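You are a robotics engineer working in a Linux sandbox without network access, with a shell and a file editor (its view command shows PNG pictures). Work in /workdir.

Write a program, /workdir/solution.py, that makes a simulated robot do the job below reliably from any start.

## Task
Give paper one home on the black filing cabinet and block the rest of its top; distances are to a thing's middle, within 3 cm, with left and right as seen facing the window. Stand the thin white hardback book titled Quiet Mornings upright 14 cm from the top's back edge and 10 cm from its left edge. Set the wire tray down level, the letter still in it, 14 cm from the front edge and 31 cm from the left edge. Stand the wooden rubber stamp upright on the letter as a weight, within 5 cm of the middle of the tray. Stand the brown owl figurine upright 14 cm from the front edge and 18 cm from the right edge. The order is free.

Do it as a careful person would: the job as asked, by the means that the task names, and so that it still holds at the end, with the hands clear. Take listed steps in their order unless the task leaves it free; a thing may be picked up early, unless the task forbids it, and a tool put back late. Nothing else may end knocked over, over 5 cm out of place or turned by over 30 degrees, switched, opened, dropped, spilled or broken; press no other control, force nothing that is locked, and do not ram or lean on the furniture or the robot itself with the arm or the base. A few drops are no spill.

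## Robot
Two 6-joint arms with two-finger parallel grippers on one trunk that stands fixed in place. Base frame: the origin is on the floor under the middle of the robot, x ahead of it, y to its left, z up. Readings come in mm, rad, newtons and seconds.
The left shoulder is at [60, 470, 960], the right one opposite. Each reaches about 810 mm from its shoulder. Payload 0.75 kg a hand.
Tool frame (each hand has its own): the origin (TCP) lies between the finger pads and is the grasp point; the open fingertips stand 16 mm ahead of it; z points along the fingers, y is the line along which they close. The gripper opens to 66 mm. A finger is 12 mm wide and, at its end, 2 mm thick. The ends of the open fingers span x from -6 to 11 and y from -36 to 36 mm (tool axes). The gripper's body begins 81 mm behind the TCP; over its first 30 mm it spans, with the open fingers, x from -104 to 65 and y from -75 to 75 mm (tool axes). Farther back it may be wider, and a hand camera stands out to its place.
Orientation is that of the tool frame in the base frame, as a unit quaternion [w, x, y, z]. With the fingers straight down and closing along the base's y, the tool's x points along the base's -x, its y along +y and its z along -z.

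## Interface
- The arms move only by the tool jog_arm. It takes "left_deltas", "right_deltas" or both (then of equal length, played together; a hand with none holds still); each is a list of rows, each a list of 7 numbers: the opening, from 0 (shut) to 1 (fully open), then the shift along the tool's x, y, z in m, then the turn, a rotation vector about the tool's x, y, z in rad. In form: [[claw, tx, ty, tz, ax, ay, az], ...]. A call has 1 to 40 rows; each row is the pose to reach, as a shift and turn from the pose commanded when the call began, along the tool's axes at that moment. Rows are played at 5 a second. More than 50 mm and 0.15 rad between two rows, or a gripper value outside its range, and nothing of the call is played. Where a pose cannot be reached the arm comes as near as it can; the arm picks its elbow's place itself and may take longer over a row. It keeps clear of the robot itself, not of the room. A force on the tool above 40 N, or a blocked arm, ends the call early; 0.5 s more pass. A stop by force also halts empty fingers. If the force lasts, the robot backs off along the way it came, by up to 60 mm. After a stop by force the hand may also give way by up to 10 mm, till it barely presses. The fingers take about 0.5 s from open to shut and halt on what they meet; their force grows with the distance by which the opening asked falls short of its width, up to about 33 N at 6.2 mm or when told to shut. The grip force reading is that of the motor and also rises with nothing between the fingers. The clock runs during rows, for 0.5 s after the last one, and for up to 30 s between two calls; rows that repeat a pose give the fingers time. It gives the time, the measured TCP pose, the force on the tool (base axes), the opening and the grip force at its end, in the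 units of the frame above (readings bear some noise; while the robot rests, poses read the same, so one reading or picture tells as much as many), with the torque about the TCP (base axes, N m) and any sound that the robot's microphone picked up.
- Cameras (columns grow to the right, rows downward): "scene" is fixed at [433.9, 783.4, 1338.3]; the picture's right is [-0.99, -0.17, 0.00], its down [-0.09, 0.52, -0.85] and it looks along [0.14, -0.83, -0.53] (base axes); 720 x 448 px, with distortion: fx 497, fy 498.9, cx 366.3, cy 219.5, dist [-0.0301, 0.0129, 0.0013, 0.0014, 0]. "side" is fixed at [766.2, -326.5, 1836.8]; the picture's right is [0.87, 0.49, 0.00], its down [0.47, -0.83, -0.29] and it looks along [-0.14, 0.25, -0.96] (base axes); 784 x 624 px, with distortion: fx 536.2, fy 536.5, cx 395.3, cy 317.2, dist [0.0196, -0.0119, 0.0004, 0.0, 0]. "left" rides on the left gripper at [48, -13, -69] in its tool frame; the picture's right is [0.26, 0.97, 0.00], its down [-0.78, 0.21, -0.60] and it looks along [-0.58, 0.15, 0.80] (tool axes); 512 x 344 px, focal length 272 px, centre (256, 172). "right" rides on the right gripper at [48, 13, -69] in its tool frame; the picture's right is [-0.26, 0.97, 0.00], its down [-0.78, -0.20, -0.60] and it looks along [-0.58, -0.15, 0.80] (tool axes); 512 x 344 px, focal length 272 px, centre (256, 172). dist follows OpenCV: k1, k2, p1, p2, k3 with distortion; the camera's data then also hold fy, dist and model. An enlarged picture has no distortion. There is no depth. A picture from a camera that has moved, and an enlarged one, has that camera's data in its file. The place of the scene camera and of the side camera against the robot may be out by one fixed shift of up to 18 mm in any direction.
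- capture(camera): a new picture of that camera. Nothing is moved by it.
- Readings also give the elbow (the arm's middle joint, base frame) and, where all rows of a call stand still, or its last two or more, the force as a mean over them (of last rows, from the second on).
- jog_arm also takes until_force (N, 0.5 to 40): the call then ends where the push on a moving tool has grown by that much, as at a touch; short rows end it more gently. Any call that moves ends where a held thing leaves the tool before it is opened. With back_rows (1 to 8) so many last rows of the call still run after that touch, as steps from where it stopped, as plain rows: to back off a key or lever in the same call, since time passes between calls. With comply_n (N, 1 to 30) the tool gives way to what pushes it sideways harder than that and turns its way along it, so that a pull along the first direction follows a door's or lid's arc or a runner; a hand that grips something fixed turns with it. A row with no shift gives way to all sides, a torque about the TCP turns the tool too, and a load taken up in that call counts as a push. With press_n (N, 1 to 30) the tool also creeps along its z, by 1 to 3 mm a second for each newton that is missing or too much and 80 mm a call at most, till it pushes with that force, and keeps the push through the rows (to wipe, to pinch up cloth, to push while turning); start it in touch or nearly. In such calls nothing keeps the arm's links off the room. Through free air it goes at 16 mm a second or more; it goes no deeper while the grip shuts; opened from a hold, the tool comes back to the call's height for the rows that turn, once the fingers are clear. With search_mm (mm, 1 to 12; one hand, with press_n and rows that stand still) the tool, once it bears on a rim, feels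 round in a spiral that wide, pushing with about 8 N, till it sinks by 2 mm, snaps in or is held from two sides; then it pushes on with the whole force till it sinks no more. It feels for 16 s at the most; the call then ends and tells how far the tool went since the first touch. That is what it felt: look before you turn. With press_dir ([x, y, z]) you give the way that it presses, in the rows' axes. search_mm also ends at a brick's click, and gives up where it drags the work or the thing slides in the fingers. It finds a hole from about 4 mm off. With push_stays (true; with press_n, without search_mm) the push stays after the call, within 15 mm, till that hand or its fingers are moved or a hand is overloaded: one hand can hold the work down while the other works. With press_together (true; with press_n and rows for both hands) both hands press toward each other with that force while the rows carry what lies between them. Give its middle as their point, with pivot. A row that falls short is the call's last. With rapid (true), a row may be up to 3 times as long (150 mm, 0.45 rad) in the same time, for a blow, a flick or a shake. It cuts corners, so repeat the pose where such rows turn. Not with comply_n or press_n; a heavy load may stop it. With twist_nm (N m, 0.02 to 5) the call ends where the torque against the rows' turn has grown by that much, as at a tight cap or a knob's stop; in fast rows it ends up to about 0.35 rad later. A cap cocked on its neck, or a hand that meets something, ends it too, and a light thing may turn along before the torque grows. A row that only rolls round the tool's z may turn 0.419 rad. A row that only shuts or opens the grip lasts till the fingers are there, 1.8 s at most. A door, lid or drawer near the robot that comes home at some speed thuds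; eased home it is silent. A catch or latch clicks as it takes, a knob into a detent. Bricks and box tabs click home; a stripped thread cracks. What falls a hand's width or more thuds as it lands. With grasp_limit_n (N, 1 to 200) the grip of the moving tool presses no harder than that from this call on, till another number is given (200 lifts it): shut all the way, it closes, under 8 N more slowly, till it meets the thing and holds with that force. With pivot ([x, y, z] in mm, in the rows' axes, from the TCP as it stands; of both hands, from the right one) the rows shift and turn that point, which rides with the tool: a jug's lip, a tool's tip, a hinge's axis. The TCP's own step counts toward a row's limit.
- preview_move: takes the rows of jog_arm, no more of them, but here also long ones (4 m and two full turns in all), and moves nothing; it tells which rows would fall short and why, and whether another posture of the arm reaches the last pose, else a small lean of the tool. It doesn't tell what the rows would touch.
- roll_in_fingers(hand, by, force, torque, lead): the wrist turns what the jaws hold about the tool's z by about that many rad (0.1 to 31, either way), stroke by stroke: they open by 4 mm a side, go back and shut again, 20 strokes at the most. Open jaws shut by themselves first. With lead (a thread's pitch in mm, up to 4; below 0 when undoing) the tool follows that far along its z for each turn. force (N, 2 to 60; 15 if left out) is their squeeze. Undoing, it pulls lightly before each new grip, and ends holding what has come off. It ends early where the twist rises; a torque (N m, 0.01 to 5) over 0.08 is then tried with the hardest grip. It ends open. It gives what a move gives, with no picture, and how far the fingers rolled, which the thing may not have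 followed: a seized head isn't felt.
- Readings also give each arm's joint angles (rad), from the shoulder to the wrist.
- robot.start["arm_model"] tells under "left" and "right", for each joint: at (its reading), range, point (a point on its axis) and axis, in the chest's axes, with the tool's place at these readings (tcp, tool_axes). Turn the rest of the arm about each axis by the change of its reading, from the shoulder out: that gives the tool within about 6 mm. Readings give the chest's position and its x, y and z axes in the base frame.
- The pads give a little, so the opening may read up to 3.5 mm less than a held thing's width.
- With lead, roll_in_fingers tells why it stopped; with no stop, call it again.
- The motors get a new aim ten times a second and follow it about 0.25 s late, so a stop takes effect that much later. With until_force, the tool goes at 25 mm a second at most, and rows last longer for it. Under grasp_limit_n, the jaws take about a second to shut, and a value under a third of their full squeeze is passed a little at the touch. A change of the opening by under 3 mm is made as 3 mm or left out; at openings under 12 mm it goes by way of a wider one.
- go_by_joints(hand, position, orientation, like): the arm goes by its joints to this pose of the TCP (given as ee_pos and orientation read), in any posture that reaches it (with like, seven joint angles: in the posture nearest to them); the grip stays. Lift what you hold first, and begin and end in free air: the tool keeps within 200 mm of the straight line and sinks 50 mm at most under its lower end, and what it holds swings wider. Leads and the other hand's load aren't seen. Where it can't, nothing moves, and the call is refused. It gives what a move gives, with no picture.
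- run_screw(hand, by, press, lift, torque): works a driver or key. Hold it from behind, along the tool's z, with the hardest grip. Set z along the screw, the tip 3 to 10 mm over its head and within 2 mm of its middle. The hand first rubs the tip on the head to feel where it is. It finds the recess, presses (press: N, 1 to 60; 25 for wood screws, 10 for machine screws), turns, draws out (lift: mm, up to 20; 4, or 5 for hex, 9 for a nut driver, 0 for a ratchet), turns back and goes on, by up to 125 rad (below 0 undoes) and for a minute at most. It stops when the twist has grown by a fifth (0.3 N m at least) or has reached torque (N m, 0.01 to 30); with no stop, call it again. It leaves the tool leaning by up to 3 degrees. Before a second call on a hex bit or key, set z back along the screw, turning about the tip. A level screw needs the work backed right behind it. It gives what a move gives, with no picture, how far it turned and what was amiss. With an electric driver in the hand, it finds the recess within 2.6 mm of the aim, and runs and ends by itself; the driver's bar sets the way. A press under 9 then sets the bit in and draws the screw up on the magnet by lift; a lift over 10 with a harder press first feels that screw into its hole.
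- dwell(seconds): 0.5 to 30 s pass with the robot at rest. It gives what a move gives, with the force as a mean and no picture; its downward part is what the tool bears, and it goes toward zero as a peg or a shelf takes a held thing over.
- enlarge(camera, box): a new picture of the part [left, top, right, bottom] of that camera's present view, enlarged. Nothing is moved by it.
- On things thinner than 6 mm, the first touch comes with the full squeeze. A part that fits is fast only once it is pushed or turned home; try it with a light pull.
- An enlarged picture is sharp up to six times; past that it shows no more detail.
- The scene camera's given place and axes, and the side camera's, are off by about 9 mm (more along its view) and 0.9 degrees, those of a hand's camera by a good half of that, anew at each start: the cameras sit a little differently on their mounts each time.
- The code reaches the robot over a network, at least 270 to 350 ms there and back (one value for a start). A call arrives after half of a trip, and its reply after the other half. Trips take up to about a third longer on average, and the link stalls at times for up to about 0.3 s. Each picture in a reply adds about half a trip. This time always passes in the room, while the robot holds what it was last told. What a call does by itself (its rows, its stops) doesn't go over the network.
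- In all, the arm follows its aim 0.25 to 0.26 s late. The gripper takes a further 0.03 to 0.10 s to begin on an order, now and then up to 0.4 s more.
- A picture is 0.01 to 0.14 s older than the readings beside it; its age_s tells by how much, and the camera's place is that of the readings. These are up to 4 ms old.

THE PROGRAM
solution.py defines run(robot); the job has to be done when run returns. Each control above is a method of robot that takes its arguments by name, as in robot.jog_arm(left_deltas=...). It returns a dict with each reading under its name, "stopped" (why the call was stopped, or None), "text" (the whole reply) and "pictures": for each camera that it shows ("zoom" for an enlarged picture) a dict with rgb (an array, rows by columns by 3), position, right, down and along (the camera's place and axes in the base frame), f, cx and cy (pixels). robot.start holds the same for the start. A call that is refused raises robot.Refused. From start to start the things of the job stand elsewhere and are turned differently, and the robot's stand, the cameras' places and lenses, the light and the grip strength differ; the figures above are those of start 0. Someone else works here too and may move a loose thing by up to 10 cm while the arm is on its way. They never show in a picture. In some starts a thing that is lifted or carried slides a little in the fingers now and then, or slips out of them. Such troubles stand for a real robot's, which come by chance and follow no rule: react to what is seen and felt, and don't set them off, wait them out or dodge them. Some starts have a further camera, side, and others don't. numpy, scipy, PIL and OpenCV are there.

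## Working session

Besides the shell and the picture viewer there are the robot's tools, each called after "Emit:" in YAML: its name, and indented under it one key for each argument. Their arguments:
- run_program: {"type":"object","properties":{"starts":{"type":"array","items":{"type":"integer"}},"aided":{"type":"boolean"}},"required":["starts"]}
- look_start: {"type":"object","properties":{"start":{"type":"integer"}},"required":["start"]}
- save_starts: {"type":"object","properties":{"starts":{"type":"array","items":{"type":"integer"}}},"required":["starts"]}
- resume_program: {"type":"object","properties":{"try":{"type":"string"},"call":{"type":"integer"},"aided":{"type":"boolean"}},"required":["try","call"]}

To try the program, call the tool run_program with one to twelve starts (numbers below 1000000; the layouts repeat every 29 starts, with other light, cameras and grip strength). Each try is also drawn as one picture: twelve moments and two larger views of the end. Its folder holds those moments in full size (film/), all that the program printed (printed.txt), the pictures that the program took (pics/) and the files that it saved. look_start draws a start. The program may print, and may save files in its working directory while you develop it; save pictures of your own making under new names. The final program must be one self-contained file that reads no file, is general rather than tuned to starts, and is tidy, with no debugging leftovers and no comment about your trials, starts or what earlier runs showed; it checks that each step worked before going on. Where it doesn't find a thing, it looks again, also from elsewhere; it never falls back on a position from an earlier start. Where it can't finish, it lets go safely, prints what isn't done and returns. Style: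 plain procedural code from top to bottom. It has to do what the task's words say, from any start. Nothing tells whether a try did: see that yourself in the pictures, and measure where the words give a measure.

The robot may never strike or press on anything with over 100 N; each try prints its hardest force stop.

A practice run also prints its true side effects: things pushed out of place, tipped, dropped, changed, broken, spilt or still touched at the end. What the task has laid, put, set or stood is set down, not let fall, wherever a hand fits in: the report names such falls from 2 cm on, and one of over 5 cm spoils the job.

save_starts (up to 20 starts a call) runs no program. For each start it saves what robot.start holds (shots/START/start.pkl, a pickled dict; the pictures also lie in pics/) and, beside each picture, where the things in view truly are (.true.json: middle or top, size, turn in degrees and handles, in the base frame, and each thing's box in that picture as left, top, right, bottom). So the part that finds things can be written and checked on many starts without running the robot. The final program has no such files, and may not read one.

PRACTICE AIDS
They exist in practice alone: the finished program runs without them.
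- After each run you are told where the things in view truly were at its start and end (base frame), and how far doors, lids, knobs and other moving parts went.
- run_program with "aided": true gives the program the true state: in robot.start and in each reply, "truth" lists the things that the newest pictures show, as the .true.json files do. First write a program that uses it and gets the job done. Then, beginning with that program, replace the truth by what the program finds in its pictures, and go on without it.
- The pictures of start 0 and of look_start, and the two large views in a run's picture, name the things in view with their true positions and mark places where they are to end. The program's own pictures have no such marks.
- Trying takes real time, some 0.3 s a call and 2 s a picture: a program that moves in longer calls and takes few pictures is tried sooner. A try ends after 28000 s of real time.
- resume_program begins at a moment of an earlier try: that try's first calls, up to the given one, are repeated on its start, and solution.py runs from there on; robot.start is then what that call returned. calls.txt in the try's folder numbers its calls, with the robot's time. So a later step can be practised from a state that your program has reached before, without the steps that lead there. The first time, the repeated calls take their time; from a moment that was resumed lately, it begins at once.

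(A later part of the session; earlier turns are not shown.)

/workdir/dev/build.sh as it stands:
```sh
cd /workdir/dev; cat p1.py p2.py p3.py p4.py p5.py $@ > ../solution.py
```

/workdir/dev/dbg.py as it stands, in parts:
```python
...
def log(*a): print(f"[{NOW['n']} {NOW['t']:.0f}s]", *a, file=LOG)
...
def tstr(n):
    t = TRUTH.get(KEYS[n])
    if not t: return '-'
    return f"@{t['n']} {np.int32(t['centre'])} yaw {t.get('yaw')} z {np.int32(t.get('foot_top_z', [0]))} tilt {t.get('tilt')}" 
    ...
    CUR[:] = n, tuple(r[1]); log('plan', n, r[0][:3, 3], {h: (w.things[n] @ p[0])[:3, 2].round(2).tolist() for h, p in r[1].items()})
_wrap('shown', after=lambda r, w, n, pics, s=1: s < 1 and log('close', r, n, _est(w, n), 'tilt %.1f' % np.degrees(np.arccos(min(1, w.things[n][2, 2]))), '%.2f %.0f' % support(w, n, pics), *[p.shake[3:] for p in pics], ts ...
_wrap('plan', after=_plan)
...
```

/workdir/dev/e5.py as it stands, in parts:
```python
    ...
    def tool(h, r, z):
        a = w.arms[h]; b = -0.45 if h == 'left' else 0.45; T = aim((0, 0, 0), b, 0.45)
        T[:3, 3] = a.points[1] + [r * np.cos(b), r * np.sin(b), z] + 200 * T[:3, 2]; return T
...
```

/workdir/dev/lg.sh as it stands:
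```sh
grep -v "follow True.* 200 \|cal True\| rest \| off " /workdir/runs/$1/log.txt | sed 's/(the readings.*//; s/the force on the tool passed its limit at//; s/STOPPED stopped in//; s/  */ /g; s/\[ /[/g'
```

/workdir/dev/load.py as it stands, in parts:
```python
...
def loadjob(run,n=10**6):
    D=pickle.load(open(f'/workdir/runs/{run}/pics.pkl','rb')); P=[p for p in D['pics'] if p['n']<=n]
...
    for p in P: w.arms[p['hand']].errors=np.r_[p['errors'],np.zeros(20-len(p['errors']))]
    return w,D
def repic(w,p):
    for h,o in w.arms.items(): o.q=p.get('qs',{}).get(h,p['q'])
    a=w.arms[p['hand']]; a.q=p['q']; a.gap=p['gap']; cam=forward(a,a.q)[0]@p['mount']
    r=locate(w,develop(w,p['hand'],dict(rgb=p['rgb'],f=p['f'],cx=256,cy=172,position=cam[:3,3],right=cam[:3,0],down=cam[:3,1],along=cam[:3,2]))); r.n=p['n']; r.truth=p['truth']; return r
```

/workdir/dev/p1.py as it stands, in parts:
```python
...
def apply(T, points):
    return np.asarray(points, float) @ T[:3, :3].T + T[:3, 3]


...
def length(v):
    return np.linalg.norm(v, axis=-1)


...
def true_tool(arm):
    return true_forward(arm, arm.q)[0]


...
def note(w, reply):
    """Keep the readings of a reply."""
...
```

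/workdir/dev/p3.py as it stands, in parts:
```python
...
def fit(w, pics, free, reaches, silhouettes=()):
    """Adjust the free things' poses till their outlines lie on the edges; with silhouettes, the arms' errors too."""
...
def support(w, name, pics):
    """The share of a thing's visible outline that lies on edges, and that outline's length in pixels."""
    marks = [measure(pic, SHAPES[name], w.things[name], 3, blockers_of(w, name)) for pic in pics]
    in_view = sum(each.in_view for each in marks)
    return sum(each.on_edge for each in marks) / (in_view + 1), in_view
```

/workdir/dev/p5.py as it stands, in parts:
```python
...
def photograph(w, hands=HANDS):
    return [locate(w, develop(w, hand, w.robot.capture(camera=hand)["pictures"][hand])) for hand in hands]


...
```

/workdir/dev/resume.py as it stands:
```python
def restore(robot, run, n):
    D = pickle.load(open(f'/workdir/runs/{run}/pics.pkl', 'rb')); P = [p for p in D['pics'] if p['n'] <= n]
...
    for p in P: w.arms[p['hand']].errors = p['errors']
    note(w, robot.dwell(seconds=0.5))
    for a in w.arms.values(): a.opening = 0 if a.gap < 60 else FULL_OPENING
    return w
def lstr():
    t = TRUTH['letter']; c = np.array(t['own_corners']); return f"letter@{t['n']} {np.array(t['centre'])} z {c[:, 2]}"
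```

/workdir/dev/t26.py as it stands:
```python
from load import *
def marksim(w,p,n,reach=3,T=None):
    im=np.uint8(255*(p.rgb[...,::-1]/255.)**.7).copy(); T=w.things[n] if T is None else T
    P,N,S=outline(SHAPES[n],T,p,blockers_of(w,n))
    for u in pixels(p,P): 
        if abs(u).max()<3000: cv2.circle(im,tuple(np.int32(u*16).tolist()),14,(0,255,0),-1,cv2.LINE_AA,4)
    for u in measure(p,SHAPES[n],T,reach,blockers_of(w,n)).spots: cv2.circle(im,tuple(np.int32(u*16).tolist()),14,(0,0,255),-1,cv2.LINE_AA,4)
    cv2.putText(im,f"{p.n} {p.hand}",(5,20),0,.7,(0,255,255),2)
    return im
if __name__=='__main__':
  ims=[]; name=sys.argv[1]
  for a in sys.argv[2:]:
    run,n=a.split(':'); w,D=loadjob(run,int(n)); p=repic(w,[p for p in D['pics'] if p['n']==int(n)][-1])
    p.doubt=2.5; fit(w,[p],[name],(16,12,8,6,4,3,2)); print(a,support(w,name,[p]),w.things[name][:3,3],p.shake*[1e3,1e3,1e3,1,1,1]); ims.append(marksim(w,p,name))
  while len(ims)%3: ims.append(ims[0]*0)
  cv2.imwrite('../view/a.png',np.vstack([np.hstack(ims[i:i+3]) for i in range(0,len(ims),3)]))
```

View /workdir/runs/020_start84/film.png

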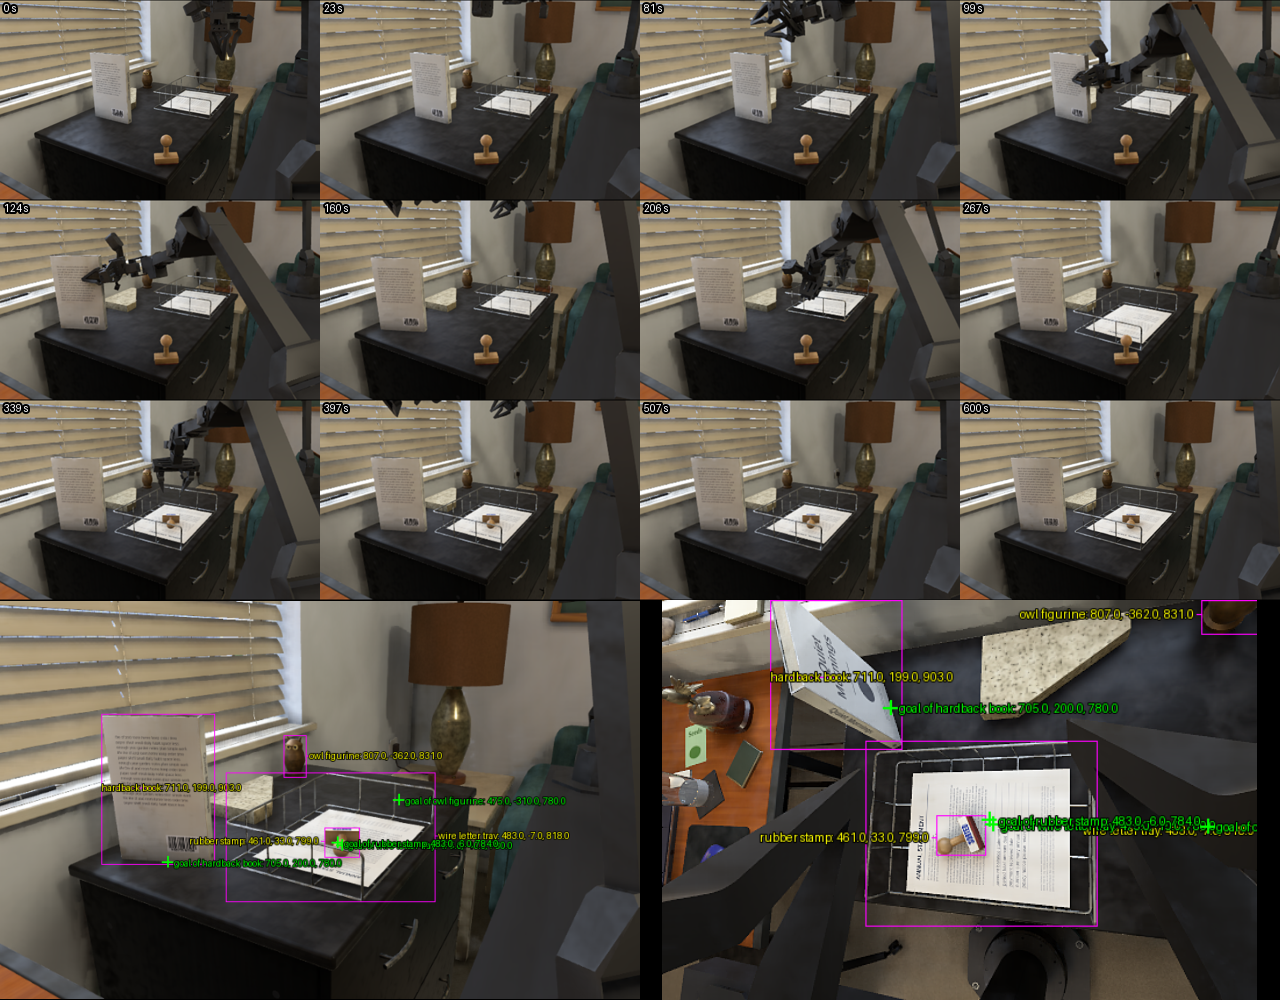

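```bash
cd /workdir/dev; cat show.py; cat > t50.py <<'E'
import pickle,sys,numpy as np
np.set_printoptions(precision=1,suppress=True,linewidth=200)
d=pickle.load(open(f'../runs/{sys.argv[1]}/pics.pkl','rb'))
lo,hi=int(sys.argv[2]),int(sys.argv[3]); h=sys.argv[4]
for j in d['jogs']:
    if lo<=j['n']<=hi:
        rows=j['a'].get(h+'_deltas')
        print(j['n'],round(j['t'],1),j['st'],j[h]['ee_pos'],j[h]['opening'],j[h]['wrist_force'],len(rows) if rows else None, np.array(rows[-1])*[66,1000,1000,1000,57,57,57] if rows else '')
E
python t50.py 020_start84 130 145 left; python show.py ../runs/020_start84 133 146 left; sed -n 135,146p ../runs/020_start84/calls.txt | cut -c1-250; ls ../runs/020_start84/film
```

```text
import pickle,sys,cv2,numpy as np
D=pickle.load(open(sys.argv[1]+'/pics.pkl','rb')); lo,hi=int(sys.argv[2]),int(sys.argv[3]); hand=sys.argv[4] if len(sys.argv)>4 else None
P=[p for p in D['pics'] if lo<=p['n']<=hi and (hand in(None,'both') or p['hand']==hand)]
ims=[]
for p in P:
    im=p['rgb'][...,::-1].copy(); cv2.putText(im,f"{p['n']} {p['hand']}",(5,20),0,.7,(0,255,0),2); ims.append(im)
    t=p['truth'].get('letter')
    if t and len(sys.argv)>5: print(p['n'],t['n'],t['centre'],t.get('own_corners'))
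c=3 if len(ims)>4 else 2
while len(ims)%c: ims.append(ims[0]*0)
im=np.vstack([np.hstack(ims[i:i+c]) for i in range(0,len(ims),c)])
s=min(1,1300/im.shape[1],1100/im.shape[0]); cv2.imwrite('/workdir/view/a.png',cv2.resize(im,None,fx=s,fy=s,interpolation=cv2.INTER_AREA))
130 312.0 None [444.7, 68.9, 938.2] 24.4 [-14.7, 15.3, -3.4] 18 [  0.  -73.9 -40.9  32.3   1.8  -0.2   3.3]
132 317.0 None [481.0, -12.9, 941.8] 24.4 [-20.1, 24.5, -6.1] 18 [  0.  -77.2 -32.2  29.4   0.9  -0.3   2.9]
134 321.1 None [482.3, -11.4, 875.4] 23.2 [-0.8, 0.6, 3.5] 14 [ 0.  32.   2.1 64.4  0.3  0.5  0. ]
137 325.1 None [484.4, -14.0, 851.0] 23.2 [-9.1, 12.3, 1.2] 10 [ 0.   3.8 -2.2 19.8 -1.   2.3  1.9]
138 327.2 None [484.0, -13.1, 844.6] 23.2 [-5.5, 7.3, 3.0] 6 [ 0.   6.6  0.4  8.  -0.1  0.6 -0.4]
139 329.3 None [484.1, -11.7, 841.2] 23.2 [-7.0, 6.4, 1.9] 6 [ 0.   2.1  2.1  3.3  0.3  0.2 -0.2]
141 331.5 None [483.8, -11.1, 841.3] 23.2 [4.4, -6.4, -0.6] 4 [  0.   -9.    0.4 -13.8  -0.1  -1.4  -0. ]
142 334.7 None [485.3, -12.1, 842.8] 65.9 [2.7, -2.2, -2.5] 10 [66.  0.  0.  0.  0.  0.  0.]
143 338.8 None [464.8, 10.0, 916.1] 65.9 [18.8, -20.1, -1.3] 16 [ 66.   -2.6   1.1 -89.8  -0.   -0.6  -0. ]
144 340.8 None [464.4, 10.1, 916.3] 65.9 [17.0, -17.7, -1.7] 6 [66.  0.  0.  0.  0.  0.  0.]
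145 348.5 None [537.0, 298.0, 1229.6] 65.9 [12.8, -6.8, 7.9] 33 [  66.    43.2  255.7 -337.1  -42.5   27.8  133.2]
135 321.4 s capture
136 321.9 s capture
137 325.1 s jog_arm
138 327.2 s jog_arm
139 329.3 s jog_arm
140 329.6 s capture
141 331.5 s jog_arm
142 334.7 s jog_arm
143 338.8 s jog_arm
144 340.8 s jog_arm
145 348.5 s jog_arm
146 348.8 s capture
00_0s.png
01_23s.png
02_81s.png
03_99s.png
04_124s.png
05_160s.png
06_206s.png
07_267s.png
08_339s.png
09_397s.png
10_507s.png
11_600s.png
```

View /workdir/view/a.png

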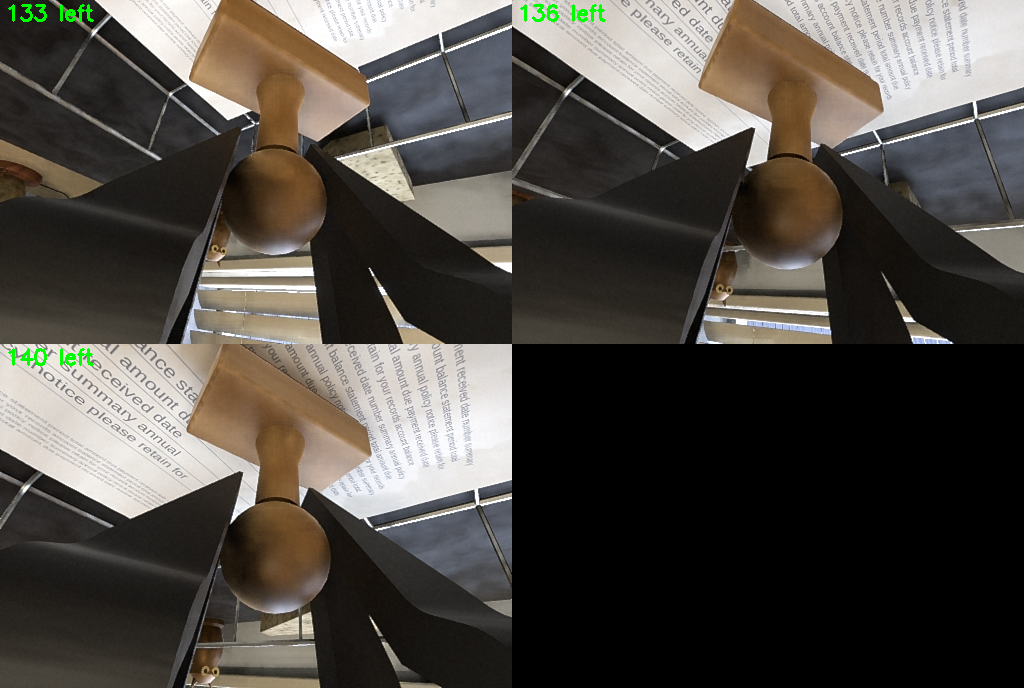

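```bash
cd /workdir/dev; cat resume.py; ls e*.py g*.py; cat e7.py | head -40; for r in ../runs/018_start* ../runs/019_start* ../runs/020_start*; do echo $r $(grep "shut stamp\|down stamp" $r/log.txt | sed 's/.*\(shut\|down\) stamp . \[\s*[^ ]*\s*[^ ]*\s*\([^]]*\)\] gap \([^ ]*\).* z \[\([0-9]*\) .*tilt \(.*\)/\1 z\2 g\3 f\4 t\5 |/'); done
```

```text
def restore(robot, run, n):
    D = pickle.load(open(f'/workdir/runs/{run}/pics.pkl', 'rb')); P = [p for p in D['pics'] if p['n'] <= n]
    w = SimpleNamespace(robot=robot, arms={h: read_arm(D['start'], h) for h in HANDS}, things=P[-1]['things'], lost=set(), held=None)
    for p in P: w.arms[p['hand']].errors = p['errors']
    note(w, robot.dwell(seconds=0.5))
    for a in w.arms.values(): a.opening = 0 if a.gap < 60 else FULL_OPENING
    return w
def lstr():
    t = TRUTH['letter']; c = np.array(t['own_corners']); return f"letter@{t['n']} {np.array(t['centre'])} z {c[:, 2]}"
e4.py
e5.py
e6.py
e7.py
exp1.py
exp2.py
exp3.py
g1.py
g2.py
gt.py

def _run(robot):
    w = restore(robot, '014_start0', 60); a = w.arms['left']; T = true_tool(a)
    def see(tag, o): photograph(w, ['right']); log(tag, o['t'], true_tool(a)[:3, 3], a.gap, o['left_grasp_force'], a.force, tstr('book'))
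    tot = 0
    for dz in [15, 15, 10] + [4] * 9 + [0] * 5 + [-8] * 3:
        d = T[:3, :3].T @ UP * dz / 1000; tot += dz
        o = robot.jog_arm(left_deltas=[[0, *(d * k / 3).tolist(), 0, 0, 0] for k in (1, 2, 3)]); note(w, o); see(tot, o)
        if o['stopped'] or a.gap < 20: break
../runs/018_start1 shut z852.1 g28.0 f780 t0 | down z849.4 g26.2 f780 t1 | shut z850. g25.9 f780 t0 | down z864. g25.8 f794 t1 |
../runs/018_start18 shut z853.8 g28.3 f780 t1 | down z854.7 g28.3 f780 t4 | shut z848.5 g26.2 f780 t0 | down z858.4 g26.2 f789 t2 |
../runs/018_start24 shut z850.2 g27.5 f780 t0 | down z846.7 g25.5 f780 t1 | shut z850.4 g27.5 f780 t1 | down z866.4 g27.5 f800 t1 |
../runs/018_start26 shut z850.5 g26.2 f780 t0 | down z857.1 g26.2 f789 t1 |
../runs/018_start3 shut z854.1 g28.4 f780 t0 | down z846.2 g25.7 f780 t1 | shut z850.4 g28.1 f780 t1 | down z856.8 g28.1 f786 t1 |
../runs/018_start4 shut z850.2 g28.1 f780 t0 | down z847.1 g26.2 f780 t0 | shut z850. g27.7 f780 t1 | down z856.5 g27.7 f788 t1 |
../runs/018_start7 shut z845.9 g25.7 f780 t1 | down z857.6 g25.7 f794 t2 |
../runs/018_start9 shut z852.1 g27.9 f780 t2 | down z856.4 g27.9 f786 t2 |
../runs/019_start31 shut z851.5 g27.5 f780 t1 | down z857.9 g26.2 f794 t1 |
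../runs/019_start32 shut z852. g28.2 f780 t0 | down z847.4 g26.4 f780 t0 | shut z849.7 g27.5 f780 t0 | down z854.9 g26.2 f788 t2 |
../runs/019_start39 shut z850.6 g27.4 f780 t1 | down z858. g27.2 f788 t0 |
../runs/019_start41 shut z856.3 g27.9 f780 t0 | down z852.2 g26.0 f780 t0 | down z849.1 g66.0 f780 t0 | shut z851.2 g25.3 f781 t1 | down z863.3 g25.3 f794 t1 |
../runs/019_start42 shut z851.3 g27.7 f780 t0 | down z846.5 g25.5 f780 t1 | shut z848.5 g26.9 f780 t0 | down z855.4 g25.8 f787 t1 |
../runs/019_start43 shut z852.8 g28.3 f780 t1 | down z859.2 g28.3 f787 t1 |
../runs/019_start45 shut z853.6 g27.2 f780 t0 | down z857.5 g27.2 f788 t0 |
../runs/019_start55 shut z852.8 g27.4 f780 t1 | down z888.1 g27.6 f817 t4 |
../runs/020_start29 shut z846.2 g25.4 f780 t2 | down z845.2 g25.0 f780 t0 | shut z844.2 g25.0 f780 t0 | down z852.8 g25.0 f784 t7 |
../runs/020_start35 shut z845.6 g25.1 f780 t0 | down z851.9 g25.1 f789 t1 |
../runs/020_start48 shut z843.9 g25.1 f780 t1 | down z847.6 g25.1 f785 t2 |
../runs/020_start50 shut z842.8 g24.9 f780 t0 | down z842.3 g24.9 f780 t2 | shut z841.7 g24.6 f780 t0 | down z852.6 g24.6 f793 t0 |
../runs/020_start58 shut z841.7 g24.5 f780 t0 | down z838.8 g23.8 f780 t0 | shut z843.4 g24.1 f780 t0 | down z849. g24.1 f784 t4 |
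../runs/020_start61 shut z843.7 g25.0 f780 t0 | down z843.4 g24.9 f780 t1 | shut z841.4 g24.8 f780 t0 | down z851.1 g24.8 f788 t3 |
../runs/020_start71 shut z844.1 g24.8 f780 t1 | down z839.3 g23.4 f780 t3 | shut z840.8 g23.8 f781 t0 | down z852.4 g24.1 f783 t13 |
../runs/020_start84 shut z844.8 g24.4 f780 t0 | down z845.1 g23.2 f790 t1 |
```

```bash
cd /workdir/dev; for s in 29 58 71 61; do echo == $s; sh lg.sh 020_start$s | awk '/plan stamp/{n=NR} {a[NR]=$0} END{for(i=n;i<=NR;i++){print a[i]; if(a[i]~/down stamp/)break}}' | grep -v glide | cut -c1-200; done
```

```text
== 29
[158 371s] plan stamp [531.1 39.3 784.5] {'left': [0.38, -0.16, -0.91]}
[161 382s] close True stamp [479. 297.5 780. ] -27.7 tilt 0.0 0.97 350 [6.5 1.1 0.7] [-2.1 -0.8 -0.2] @161 [481 295 819] yaw -29.0 z [780 858] tilt 0
[167 394s] close True stamp [482.8 296.3 780. ] -26.8 tilt 0.0 0.87 488 [1.7 1.6 3.2] [-2.2 -0.9 -0.4] @167 [481 295 819] yaw -29.0 z [780 858] tilt 0
[170 401s] shut stamp l [485.4 294.8 844.2] gap 25.0 F [-1 1 0] @170 [481 296 819] yaw -29.0 z [780 858] tilt 0
[172 405s] way stamp l [484. 295.3 940.7] gap 25.0 F [0 0 -9] @172 [480 296 916] yaw -29.0 z [877 955] tilt 0
[174 411s] way stamp l [501.8 208.5 943. ] gap 25.0 F [-14 9 -3] @174 [498 210 918] yaw -36.0 z [878 957] tilt 0
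[176 416s] way stamp l [517. 122.8 944.2] gap 25.0 F [-13 10 -1] @176 [513 124 919] yaw -43.0 z [880 958] tilt 0
[178 421s] way stamp l [532.6 36.8 944.2] gap 25.0 F [-21 21 -5] @178 [530 39 919] yaw -50.0 z [880 958] tilt 0
[181 426s] close True stamp [525.3 43.1 812.3] -48.7 tilt 7.1 0.75 350 [1.3 0.7 4.4] [-1.8 -0.9 -0.5] @181 [528 38 852] yaw -51.0 z [812 891] tilt 0
[185 434s] down stamp l [534.5 40.3 852.8] gap 25.0 F [-12 9 4] @185 [532 40 826] yaw -51.0 z [784 869] tilt 7
== 58
[160 380s] plan stamp [529.7 41.9 784.5] {'left': [0.38, -0.16, -0.91]}
[163 392s] close True stamp [478.7 298.4 780. ] -28.1 tilt 0.0 0.94 407 [6.3 -1.9 -1.3] [-1.6 -0.2 -0.5] @163 [479 297 819] yaw -28.0 z [780 858] tilt 0
[167 399s] close True stamp [481.9 298.7 780. ] -28.6 tilt 0.0 0.84 572 [2.9 -0.1 1.6] [-1.6 -0.2 -0.5] @167 [479 297 819] yaw -28.0 z [780 858] tilt 0
[170 406s] shut stamp l [490.3 295.8 843.4] gap 24.1 F [-1 0 0] @170 [480 297 819] yaw -28.0 z [780 858] tilt 0
[172 410s] way stamp l [489.5 296.7 940.3] gap 24.1 F [0 0 -10] @172 [479 299 916] yaw -28.0 z [877 955] tilt 0
[174 415s] way stamp l [506.4 209.7 943.2] gap 24.1 F [-13 8 -3] @174 [496 212 919] yaw -27.0 z [879 958] tilt 1
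[176 420s] way stamp l [522.3 124.9 944.5] gap 24.1 F [-16 13 -3] @176 [512 127 921] yaw -26.0 z [882 960] tilt 0
[178 425s] way stamp l [539. 39.6 943.5] gap 24.1 F [-22 24 -6] @178 [529 41 921] yaw -24.0 z [882 960] tilt 0
[181 429s] close True stamp [525.5 42.8 816. ] -22.7 tilt 3.5 0.73 445 [3.2 0.5 1.4] [-1.5 -0.2 -0.7] @181 [527 40 852] yaw -25.0 z [813 892] tilt 0
[184 435s] down stamp l [534.3 38.8 849. ] gap 24.1 F [-11 12 2] @184 [526 41 825] yaw -27.0 z [784 866] tilt 4
== 71
[192 466s] plan stamp [527.7 99.8 784.5] {'left': [0.39, -0.11, -0.91]}
[195 478s] close True stamp [470.5 351.7 780. ] 64.0 tilt 0.0 0.86 477 [6.7 -2.3 -6. ] [-0.7 0.6 -0.8] @195 [478 348 819] yaw -117.0 z [780 858] tilt 0
[200 487s] close True stamp [474.7 352.3 780. ] 64.0 tilt 0.0 0.76 677 [3.4 -0.9 -1. ] [-0.7 0.6 -1. ] @200 [478 348 819] yaw -117.0 z [780 858] tilt 0
[203 495s] shut stamp l [484.2 351.4 840.8] gap 23.8 F [-4 0 0] @203 [479 350 820] yaw -116.0 z [781 859] tilt 0
[205 500s] way stamp l [483.6 352.6 938.6] gap 24.1 F [0 0 -10] @205 [480 351 916] yaw -116.0 z [876 956] tilt 2
[207 504s] way stamp l [501.6 266.5 938.9] gap 24.1 F [-14 9 -3] @207 [496 265 915] yaw -117.0 z [875 955] tilt 2
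[209 509s] way stamp l [519.4 183.1 940.4] gap 24.1 F [-16 12 -4] @209 [514 182 917] yaw -116.0 z [877 957] tilt 2
[211 514s] way stamp l [537.7 99.5 942.4] gap 24.1 F [-18 18 -5] @211 [531 98 918] yaw -116.0 z [878 958] tilt 2
[214 518s] close True stamp [527.5 99.5 810.8] 63.1 tilt 11.3 0.66 595 [0.2 -1. 0.5] [-0.8 0.5 -1.1] @214 [529 96 847] yaw -115.0 z [807 886] tilt 2
[218 528s] down stamp l [524.6 97.8 852.4] gap 24.1 F [1 -2 5] @218 [521 95 827] yaw -113.0 z [783 870] tilt 13
== 61
[155 382s] plan stamp [487.2 95.6 784.5] {'left': [0.3, -0.1, -0.95]}
[158 393s] close True stamp [432.4 345.2 780. ] -32.8 tilt 0.0 0.95 314 [1.1 0.6 0.2] [-0.1 -0.7 -0.1] @158 [433 340 819] yaw 147.0 z [780 858] tilt 0
[162 401s] close True stamp [437.4 342.6 780. ] -31.1 tilt 0.0 0.97 464 [-6.3 0.8 4.8] [-0. -0.6 -0.1] @162 [433 340 819] yaw 147.0 z [780 858] tilt 0
[166 411s] shut stamp l [434.5 343.8 841.4] gap 24.8 F [5 -1 0] @166 [433 341 819] yaw 148.0 z [780 858] tilt 0
[168 415s] way stamp l [432.3 343.6 938.7] gap 24.8 F [1 -1 -10] @168 [431 340 916] yaw 147.0 z [877 956] tilt 0
[170 420s] way stamp l [453. 261. 942.4] gap 24.8 F [-13 8 -2] @170 [451 257 920] yaw 147.0 z [881 959] tilt 1
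[172 424s] way stamp l [467.2 177.8 942.7] gap 24.8 F [-13 12 -3] @172 [464 174 921] yaw 146.0 z [881 960] tilt 0
[174 429s] way stamp l [484.2 95.9 944. ] gap 24.8 F [-16 16 -5] @174 [480 92 922] yaw 145.0 z [882 961] tilt 0
[177 434s] close True stamp [478.4 97.6 814.8] -33.0 tilt 3.4 0.81 353 [0.1 1.4 -1.2] [-0.1 -0.8 0.1] @177 [478 91 852] yaw 145.0 z [813 891] tilt 0
[181 442s] down stamp l [486.1 94.2 851.1] gap 24.8 F [2 -4 4] @181 [484 90 829] yaw 145.0 z [788 870] tilt 3
```

```bash
cd /workdir/dev; cat > e10.py <<'E'

def _run(robot):
    w = restore(robot, '020_start84', 140)
    photograph(w, ['left']); log(tstr('stamp'), lstr() if 'letter' in TRUTH else '')
E
sh build.sh dbg.py resume.py e10.py
```

```text
(no output)
```

Emit:
resume_program:
  try: "020_start84"
  call: 142
  aided: true

```text
start 84: the program ran to its end; ended at 337 s after 2 calls; force stops 0; side effects: stamp tipped; picture: runs/021_start84/film.png
truly, at the start (base frame, mm): hardback book middle [683.0, 79.0, 903.0], turned -90.0 degrees; filing cabinet top top [590.0, -95.0, 780.0], turned -90.0 degrees; wire letter tray middle [485.0, -265.0, 818.0], turned -89.0 degrees; rubber stamp middle [371.0, 237.0, 819.0], turned 35.0 degrees; wire letter tray top [485.0, -264.0, 784.0], turned -89.0 degrees; owl figurine middle [807.0, -362.0, 831.0], turned -164.0 degrees; letter middle [482.0, -264.0, 784.0], its own corners [[376.0, -405.0, 784.0], [592.0, -402.0, 784.0], [588.0, -123.0, 785.0], [372.0, -126.0, 784.0]], 100% lying open
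truly, at the end (base frame, mm): hardback book middle [711.0, 199.0, 903.0], turned -68.0 degrees; filing cabinet top top [590.0, -95.0, 780.0], turned -90.0 degrees; wire letter tray middle [483.0, -7.0, 818.0], turned -90.0 degrees; rubber stamp middle [461.0, 33.0, 799.0], turned 26.0 degrees; wire letter tray top [483.0, -6.0, 784.0], turned -90.0 degrees; owl figurine middle [807.0, -362.0, 831.0], turned -164.0 degrees; letter middle [475.0, -10.0, 784.0], its own corners [[367.0, -149.0, 784.0], [583.0, -149.0, 784.0], [583.0, 130.0, 785.0], [367.0, 130.0, 784.0]], 100% lying open; granite wedge middle [749.0, -120.0, 794.0], turned 0.0 degrees; upper file drawer middle [515.0, -95.0, 547.0], slid to 0.0 (shut 0.0, open 360.0); filing cabinet middle [590.0, -95.0, 390.0], turned -90.0 degrees
truly, parts that move: seventh blind slat turns from 0 (shut) to 85 (open) degrees: 0 at the start, 0 to 0 on the way, 0 at the end; eighth blind slat turns from 0 (shut) to 85 (open) degrees: 0 at the start, 0 to 0 on the way, 0 at the end; sixth blind slat turns from 0 (shut) to 85 (open) degrees: 0 at the start, 0 to 0 on the way, 0 at the end; ninth blind slat turns from 0 (shut) to 85 (open) degrees: 0 at the start, 0 to 0 on the way, 0 at the end; fifth blind slat turns from 0 (shut) to 85 (open) degrees: 0 at the start, 0 to 0 on the way, 0 at the end; fourth blind slat turns from 0 (shut) to 85 (open) degrees: 0 at the start, 0 to 0 on the way, 0 at the end; third blind slat turns from 0 (shut) to 85 (open) degrees: 0 at the start, 0 to 0 on the way, 0 at the end; second blind slat turns from 0 (shut) to 85 (open) degrees: 0 at the start, 0 to 0 on the way, 0 at the end
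```

```bash
cd /workdir/dev; cat > e10.py <<'E'

def _run(robot):
    w = restore(robot, '020_start84', 140)
    a = w.arms['left']
    photograph(w, ['left']); log(tstr('stamp'))
    for op in (22, 25, 28, 31, 34, 40, 50):
        o = robot.jog_arm(left_deltas=[[op / 66, 0, 0, 0, 0, 0, 0]] * 2); note(w, o)
        photograph(w, ['left']); log(op, a.gap, o['left_grasp_force'], true_tool(a)[:3, 3], tstr('stamp'), o['stopped'])
E
sh build.sh dbg.py resume.py e10.py
```

```text
(no output)
```

Emit:
resume_program:
  try: "020_start84"
  call: 141
  aided: true

```text
start 84: the program ran to its end; ended at 346 s after 16 calls; force stops 0; side effects: none; picture: runs/022_start84/film.png
truly, at the start (base frame, mm): hardback book middle [683.0, 79.0, 903.0], turned -90.0 degrees; filing cabinet top top [590.0, -95.0, 780.0], turned -90.0 degrees; wire letter tray middle [485.0, -265.0, 818.0], turned -89.0 degrees; rubber stamp middle [371.0, 237.0, 819.0], turned 35.0 degrees; wire letter tray top [485.0, -264.0, 784.0], turned -89.0 degrees; owl figurine middle [807.0, -362.0, 831.0], turned -164.0 degrees; letter middle [482.0, -264.0, 784.0], its own corners [[376.0, -405.0, 784.0], [592.0, -402.0, 784.0], [588.0, -123.0, 785.0], [372.0, -126.0, 784.0]], 100% lying open
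truly, at the end (base frame, mm): hardback book middle [711.0, 199.0, 903.0], turned -68.0 degrees; filing cabinet top top [590.0, -95.0, 780.0], turned -90.0 degrees; wire letter tray middle [483.0, -7.0, 818.0], turned -90.0 degrees; rubber stamp middle [482.0, -4.0, 823.0], turned 23.0 degrees; wire letter tray top [483.0, -6.0, 784.0], turned -90.0 degrees; owl figurine middle [807.0, -362.0, 831.0], turned -164.0 degrees; letter middle [477.0, -7.0, 784.0], its own corners [[368.0, -145.0, 784.0], [584.0, -147.0, 784.0], [586.0, 132.0, 785.0], [370.0, 134.0, 784.0]], 100% lying open; granite wedge middle [749.0, -120.0, 794.0], turned 0.0 degrees; upper file drawer middle [515.0, -95.0, 547.0], slid to 0.0 (shut 0.0, open 360.0); filing cabinet middle [590.0, -95.0, 390.0], turned -90.0 degrees
truly, parts that move: seventh blind slat turns from 0 (shut) to 85 (open) degrees: 0 at the start, 0 to 0 on the way, 0 at the end; eighth blind slat turns from 0 (shut) to 85 (open) degrees: 0 at the start, 0 to 0 on the way, 0 at the end; sixth blind slat turns from 0 (shut) to 85 (open) degrees: 0 at the start, 0 to 0 on the way, 0 at the end; ninth blind slat turns from 0 (shut) to 85 (open) degrees: 0 at the start, 0 to 0 on the way, 0 at the end; fifth blind slat turns from 0 (shut) to 85 (open) degrees: 0 at the start, 0 to 0 on the way, 0 at the end; fourth blind slat turns from 0 (shut) to 85 (open) degrees: 0 at the start, 0 to 0 on the way, 0 at the end; third blind slat turns from 0 (shut) to 85 (open) degrees: 0 at the start, 0 to 0 on the way, 0 at the end; second blind slat turns from 0 (shut) to 85 (open) degrees: 0 at the start, 0 to 0 on the way, 0 at the end
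```

```bash
cd /workdir/dev; r=$(ls -d ../runs/*_start84 | tail -1); cat $r/log.txt; python show.py $r 0 100 left
```

```text
[2 333s] @2 [482  -6 830] yaw 23.0 z [790 869] tilt 1
[4 335s] 22 23.7 8.2 [488.9 -10.7 846.2] @4 [483  -6 830] yaw 23.0 z [791 869] tilt 1 None
[6 337s] 25 25.5 2.1 [488.5 -10.2 846. ] @6 [482  -5 825] yaw 23.0 z [785 864] tilt 1 None
[8 338s] 28 28.6 0.1 [488.7 -10.4 847.1] @8 [482  -4 823] yaw 23.0 z [784 862] tilt 0 None
[10 340s] 31 31.5 0.1 [488.7 -10.4 847.1] @10 [482  -4 823] yaw 23.0 z [784 862] tilt 0 None
[12 342s] 34 34.4 0.0 [488.7 -10.4 847.1] @12 [482  -4 823] yaw 23.0 z [784 862] tilt 0 None
[14 344s] 40 40.5 0.0 [488.7 -10.4 847.1] @14 [482  -4 823] yaw 23.0 z [784 862] tilt 0 None
[16 345s] 50 50.5 0.1 [488.7 -10.4 847.1] @16 [482  -4 823] yaw 23.0 z [784 862] tilt 0 None
```

View /workdir/view/a.png

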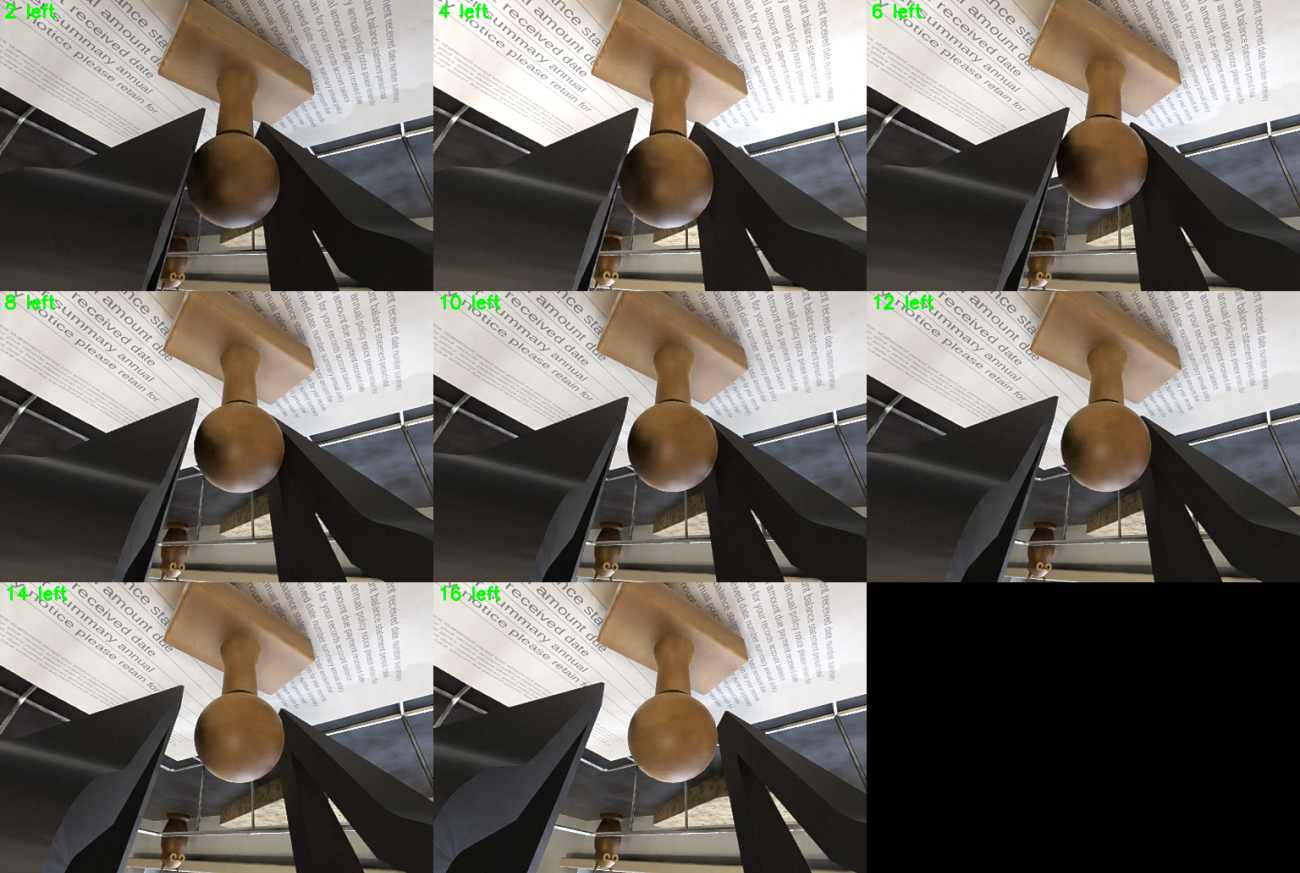

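```bash
cd /workdir/dev; cat t42.py; cat load.py
```

```text
# overlay (no fit) of logged pictures: name RUN:n:hand ...   -> view/a.png (things as they were AFTER that look)
from t26 import *
ims=[]; name=sys.argv[1]
for a in sys.argv[2:]:
    run,n,h=a.split(':'); w,D=loadjob(run,int(n)+1)
    p=repic(w,[p for p in D['pics'] if p['n']==int(n) and p['hand'][0]==h][-1]); ims.append(marksim(w,p,name)); print(a,'%.2f %.0f'%support(w,name,[p]))
while len(ims)%3: ims.append(ims[0]*0)
im=np.vstack([np.hstack(ims[i:i+3]) for i in range(0,len(ims),3)]); cv2.imwrite('../view/a.png',cv2.resize(im,None,fx=.85,fy=.85,interpolation=cv2.INTER_AREA))
import pickle,glob,sys,time; sys.path.append('..')
from mont import mont
for f in ('p1.py','p2.py','p3.py','p4.py','p5.py'):
    try: exec(compile(open('/workdir/dev/'+f).read(),f,'exec'))
    except FileNotFoundError: pass
np.set_printoptions(precision=2,suppress=True,linewidth=170)
def truthd(L): return {t['name']+('_t' if 'top' in t else ''):t for t in L}
def truthposes(L):
    T=truthd(L); o={}
    for n,k,dy in (('book','hardback book',90),('tray','wire letter tray',90),('stamp','rubber stamp',0),('owl','owl figurine',0)):
        if k in T: o[n]=pose([*T[k]['centre'][:2],T[k]['foot_top_z'][0] if T[k]['foot_top_z'][0]>781 else 780],[0,0,np.radians(T[k]['yaw']+dy)])
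    if 'filing cabinet top_t' in T: o['cabinet']=pose(T['filing cabinet top_t']['top'])
    if 'letter' in T:
        c=np.array(T['letter']['own_corners']); d=c[1]-c[0]+c[2]-c[3]; o['letter']=pose(c.mean(0)+[0,0,.3],[0,0,np.arctan2(d[1],d[0])])
    return o
def loadrun(r,skip=(5,)):
    D=pickle.load(open(r+'/log.pkl','rb')); w=SimpleNamespace(arms={h:read_arm(D['start'],h) for h in HANDS},things={},held=None); pics=[]
    TR=list(D['start']['truth'])
    for e in D['log']:
        if e['tag'] in skip: continue
        for o in w.arms.values(): o.q=e['q']
        a=w.arms[e['cam']]; a.q=e['q']; a.gap=e['gap']; p=locate(w,develop(w,e['cam'],e['pic'])); p.tag=e['tag']; pics.append(p); TR+=e['truth']
    return w,pics,truthposes(TR)
def overlay(pic,items,s=1,mask=False):
    im=cv2.resize(pic.rgb[...,::-1].copy(),None,fx=s,fy=s,interpolation=cv2.INTER_CUBIC)
    if mask: im[cv2.resize(pic.clear,None,fx=s,fy=s)==0]//=2; im[cv2.resize(pic.clear,None,fx=s,fy=s)==0]+=np.uint8([40,0,40])
    for sh,T in items:
        P,N,S=outline(sh,T,pic)
        for u,n in zip(pixels(pic,P),N):
            if np.abs(u).max()<3000:
                a=(u+.5)*s-.5; cv2.circle(im,tuple(np.int32(a*16).tolist()),11,(0,255,0),-1,cv2.LINE_AA,4)
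                if mask: cv2.line(im,tuple(np.int32(a).tolist()),tuple(np.int32(a+n*4).tolist()),(0,0,255))
    return im
def loadjob(run,n=10**6):
    D=pickle.load(open(f'/workdir/runs/{run}/pics.pkl','rb')); P=[p for p in D['pics'] if p['n']<=n]
    w=SimpleNamespace(arms={h:read_arm(D['start'],h) for h in HANDS},things=dict(P[-1]['things']),lost=set(),held=None)
    for p in P: w.arms[p['hand']].errors=np.r_[p['errors'],np.zeros(20-len(p['errors']))]
    return w,D
def repic(w,p):
    for h,o in w.arms.items(): o.q=p.get('qs',{}).get(h,p['q'])
    a=w.arms[p['hand']]; a.q=p['q']; a.gap=p['gap']; cam=forward(a,a.q)[0]@p['mount']
    r=locate(w,develop(w,p['hand'],dict(rgb=p['rgb'],f=p['f'],cx=256,cy=172,position=cam[:3,3],right=cam[:3,0],down=cam[:3,1],along=cam[:3,2]))); r.n=p['n']; r.truth=p['truth']; return r
```

```bash
cd /workdir/dev; cat t26.py | head -30; cat > t51.py <<'E'
# in-hand stamp looks: refit offline, overlay
from t26 import *
import re
def cases(pat):
    for r in sorted(glob.glob('../runs/'+pat)):
        run=r.split('/')[-1]; L=open(r+'/log.txt').read().split('\n'); held=False
        for l in L:
            if 'shut stamp' in l: held=True
            if 'down stamp' in l: held=False
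            if held and 'close' in l and 'stamp' in l: yield run,int(l[1:].split()[0]),l
if __name__=='__main__':
    ims=[]
    for run,n,l in cases(sys.argv[1]):
        w,D=loadjob(run,n); w.held='stamp'
        pics=[repic(w,p) for p in D['pics'] if n-1<=p['n']<=n]
        own=min(pics,key=lambda p:length(p.tool[:3,3]-w.things['stamp'][:3,3]))
        own.doubt=2.5
        T0=w.things['stamp'].copy()
        fit(w,pics,['stamp'],(28,20,16,12,8,6,4,3,2)); T=w.things['stamp']; t=own.truth['rubber stamp']
        print(run,n,'tilt %.1f'%np.degrees(np.arccos(min(1,T[2,2]))),'true',t['tilt'],'mid err',apply(T,(0,0,39))-t['centre'],'%.2f %.0f'%support(w,'stamp',pics),'%.2f %.0f'%support(w,'stamp',[p for p in pics if p is not own]))
        ims.append(marksim(w,own,'stamp'))
    while len(ims)%3: ims.append(ims[0]*0)
    im=np.vstack([np.hstack(ims[i:i+3]) for i in range(0,len(ims),3)]); cv2.imwrite('../view/a.png',cv2.resize(im,None,fx=.85,fy=.85,interpolation=cv2.INTER_AREA))
E
python t51.py '01[89]_*'; python t51.py '020_*'
```

```text
from load import *
def marksim(w,p,n,reach=3,T=None):
    im=np.uint8(255*(p.rgb[...,::-1]/255.)**.7).copy(); T=w.things[n] if T is None else T
    P,N,S=outline(SHAPES[n],T,p,blockers_of(w,n))
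    for u in pixels(p,P): 
        if abs(u).max()<3000: cv2.circle(im,tuple(np.int32(u*16).tolist()),14,(0,255,0),-1,cv2.LINE_AA,4)
    for u in measure(p,SHAPES[n],T,reach,blockers_of(w,n)).spots: cv2.circle(im,tuple(np.int32(u*16).tolist()),14,(0,0,255),-1,cv2.LINE_AA,4)
    cv2.putText(im,f"{p.n} {p.hand}",(5,20),0,.7,(0,255,255),2)
    return im
if __name__=='__main__':
  ims=[]; name=sys.argv[1]
  for a in sys.argv[2:]:
    run,n=a.split(':'); w,D=loadjob(run,int(n)); p=repic(w,[p for p in D['pics'] if p['n']==int(n)][-1])
    p.doubt=2.5; fit(w,[p],[name],(16,12,8,6,4,3,2)); print(a,support(w,name,[p]),w.things[name][:3,3],p.shake*[1e3,1e3,1e3,1,1,1]); ims.append(marksim(w,p,name))
  while len(ims)%3: ims.append(ims[0]*0)
  cv2.imwrite('../view/a.png',np.vstack([np.hstack(ims[i:i+3]) for i in range(0,len(ims),3)]))
018_start1 159 tilt 0.6 true 0 mid err [5.13 1.11 0.52] 0.80 491 0.61 77
018_start18 163 tilt 3.8 true 5 mid err [4.3  0.93 1.95] 0.72 551 0.99 67
018_start24 166 tilt 1.1 true 0 mid err [ 1.61 -2.24  1.06] 0.82 511 0.95 75
018_start26 129 tilt 0.9 true 0 mid err [ 2.17 -7.06  2.19] 0.78 551 0.91 81
018_start3 165 tilt 1.1 true 1 mid err [-1.31  6.51  3.78] 0.90 390 0.99 75
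018_start4 190 tilt 2.2 true 2 mid err [ 1.36 -0.12 -0.65] 0.85 459 0.97 81
018_start7 122 tilt 1.3 true 1 mid err [13.03 -3.   -0.03] 0.84 459 0.66 76
018_start9 128 tilt 2.1 true 2 mid err [-7.68 -0.7   3.6 ] 0.89 382 0.95 78
019_start31 171 tilt 0.9 true 1 mid err [ 3.05 -7.91  0.38] 0.68 595 0.76 65
019_start32 216 tilt 2.3 true 3 mid err [ 0.57  6.49 -0.2 ] 0.90 437 0.99 77
019_start39 134 tilt 1.0 true 1 mid err [-3.77  1.93  0.78] 0.84 435 0.98 82
019_start41 195 tilt 2.4 true 1 mid err [4.18 2.75 1.77] 0.64 543 0.54 68
019_start42 174 tilt 5.3 true 5 mid err [2.27 4.   0.42] 0.72 539 0.97 77
019_start43 133 tilt 1.2 true 0 mid err [ 5.1  -4.89 -1.49] 0.91 383 0.68 82
019_start45 127 tilt 0.8 true 0 mid err [-5.91  6.61  2.92] 0.88 457 0.98 60
019_start55 134 tilt 3.6 true 4 mid err [ 4.34 -6.48  0.3 ] 0.81 588 0.90 108
020_start29 181 tilt 6.8 true 0 mid err [-0.77  0.83 -0.97] 0.79 318 0.93 60
020_start35 171 tilt 1.8 true 1 mid err [2.66 2.05 1.2 ] 0.64 477 0.80 58
020_start48 136 tilt 1.3 true 1 mid err [ 6.22 -4.26  2.65] 0.66 385 0.97 76
020_start50 169 tilt 10.1 true 0 mid err [15.71 -3.62  2.64] 0.47 524 0.50 77
020_start58 181 tilt 3.3 true 0 mid err [0.91 2.72 2.88] 0.75 431 0.83 57
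020_start61 177 tilt 3.2 true 0 mid err [2.67 6.02 1.62] 0.82 353 0.99 71
020_start71 214 tilt 3.2 true 2 mid err [2.21 2.85 2.26] 0.72 592 0.90 65
020_start84 136 tilt 10.9 true 2 mid err [ 0.55 -3.15  0.12] 0.78 524 0.67 67
```

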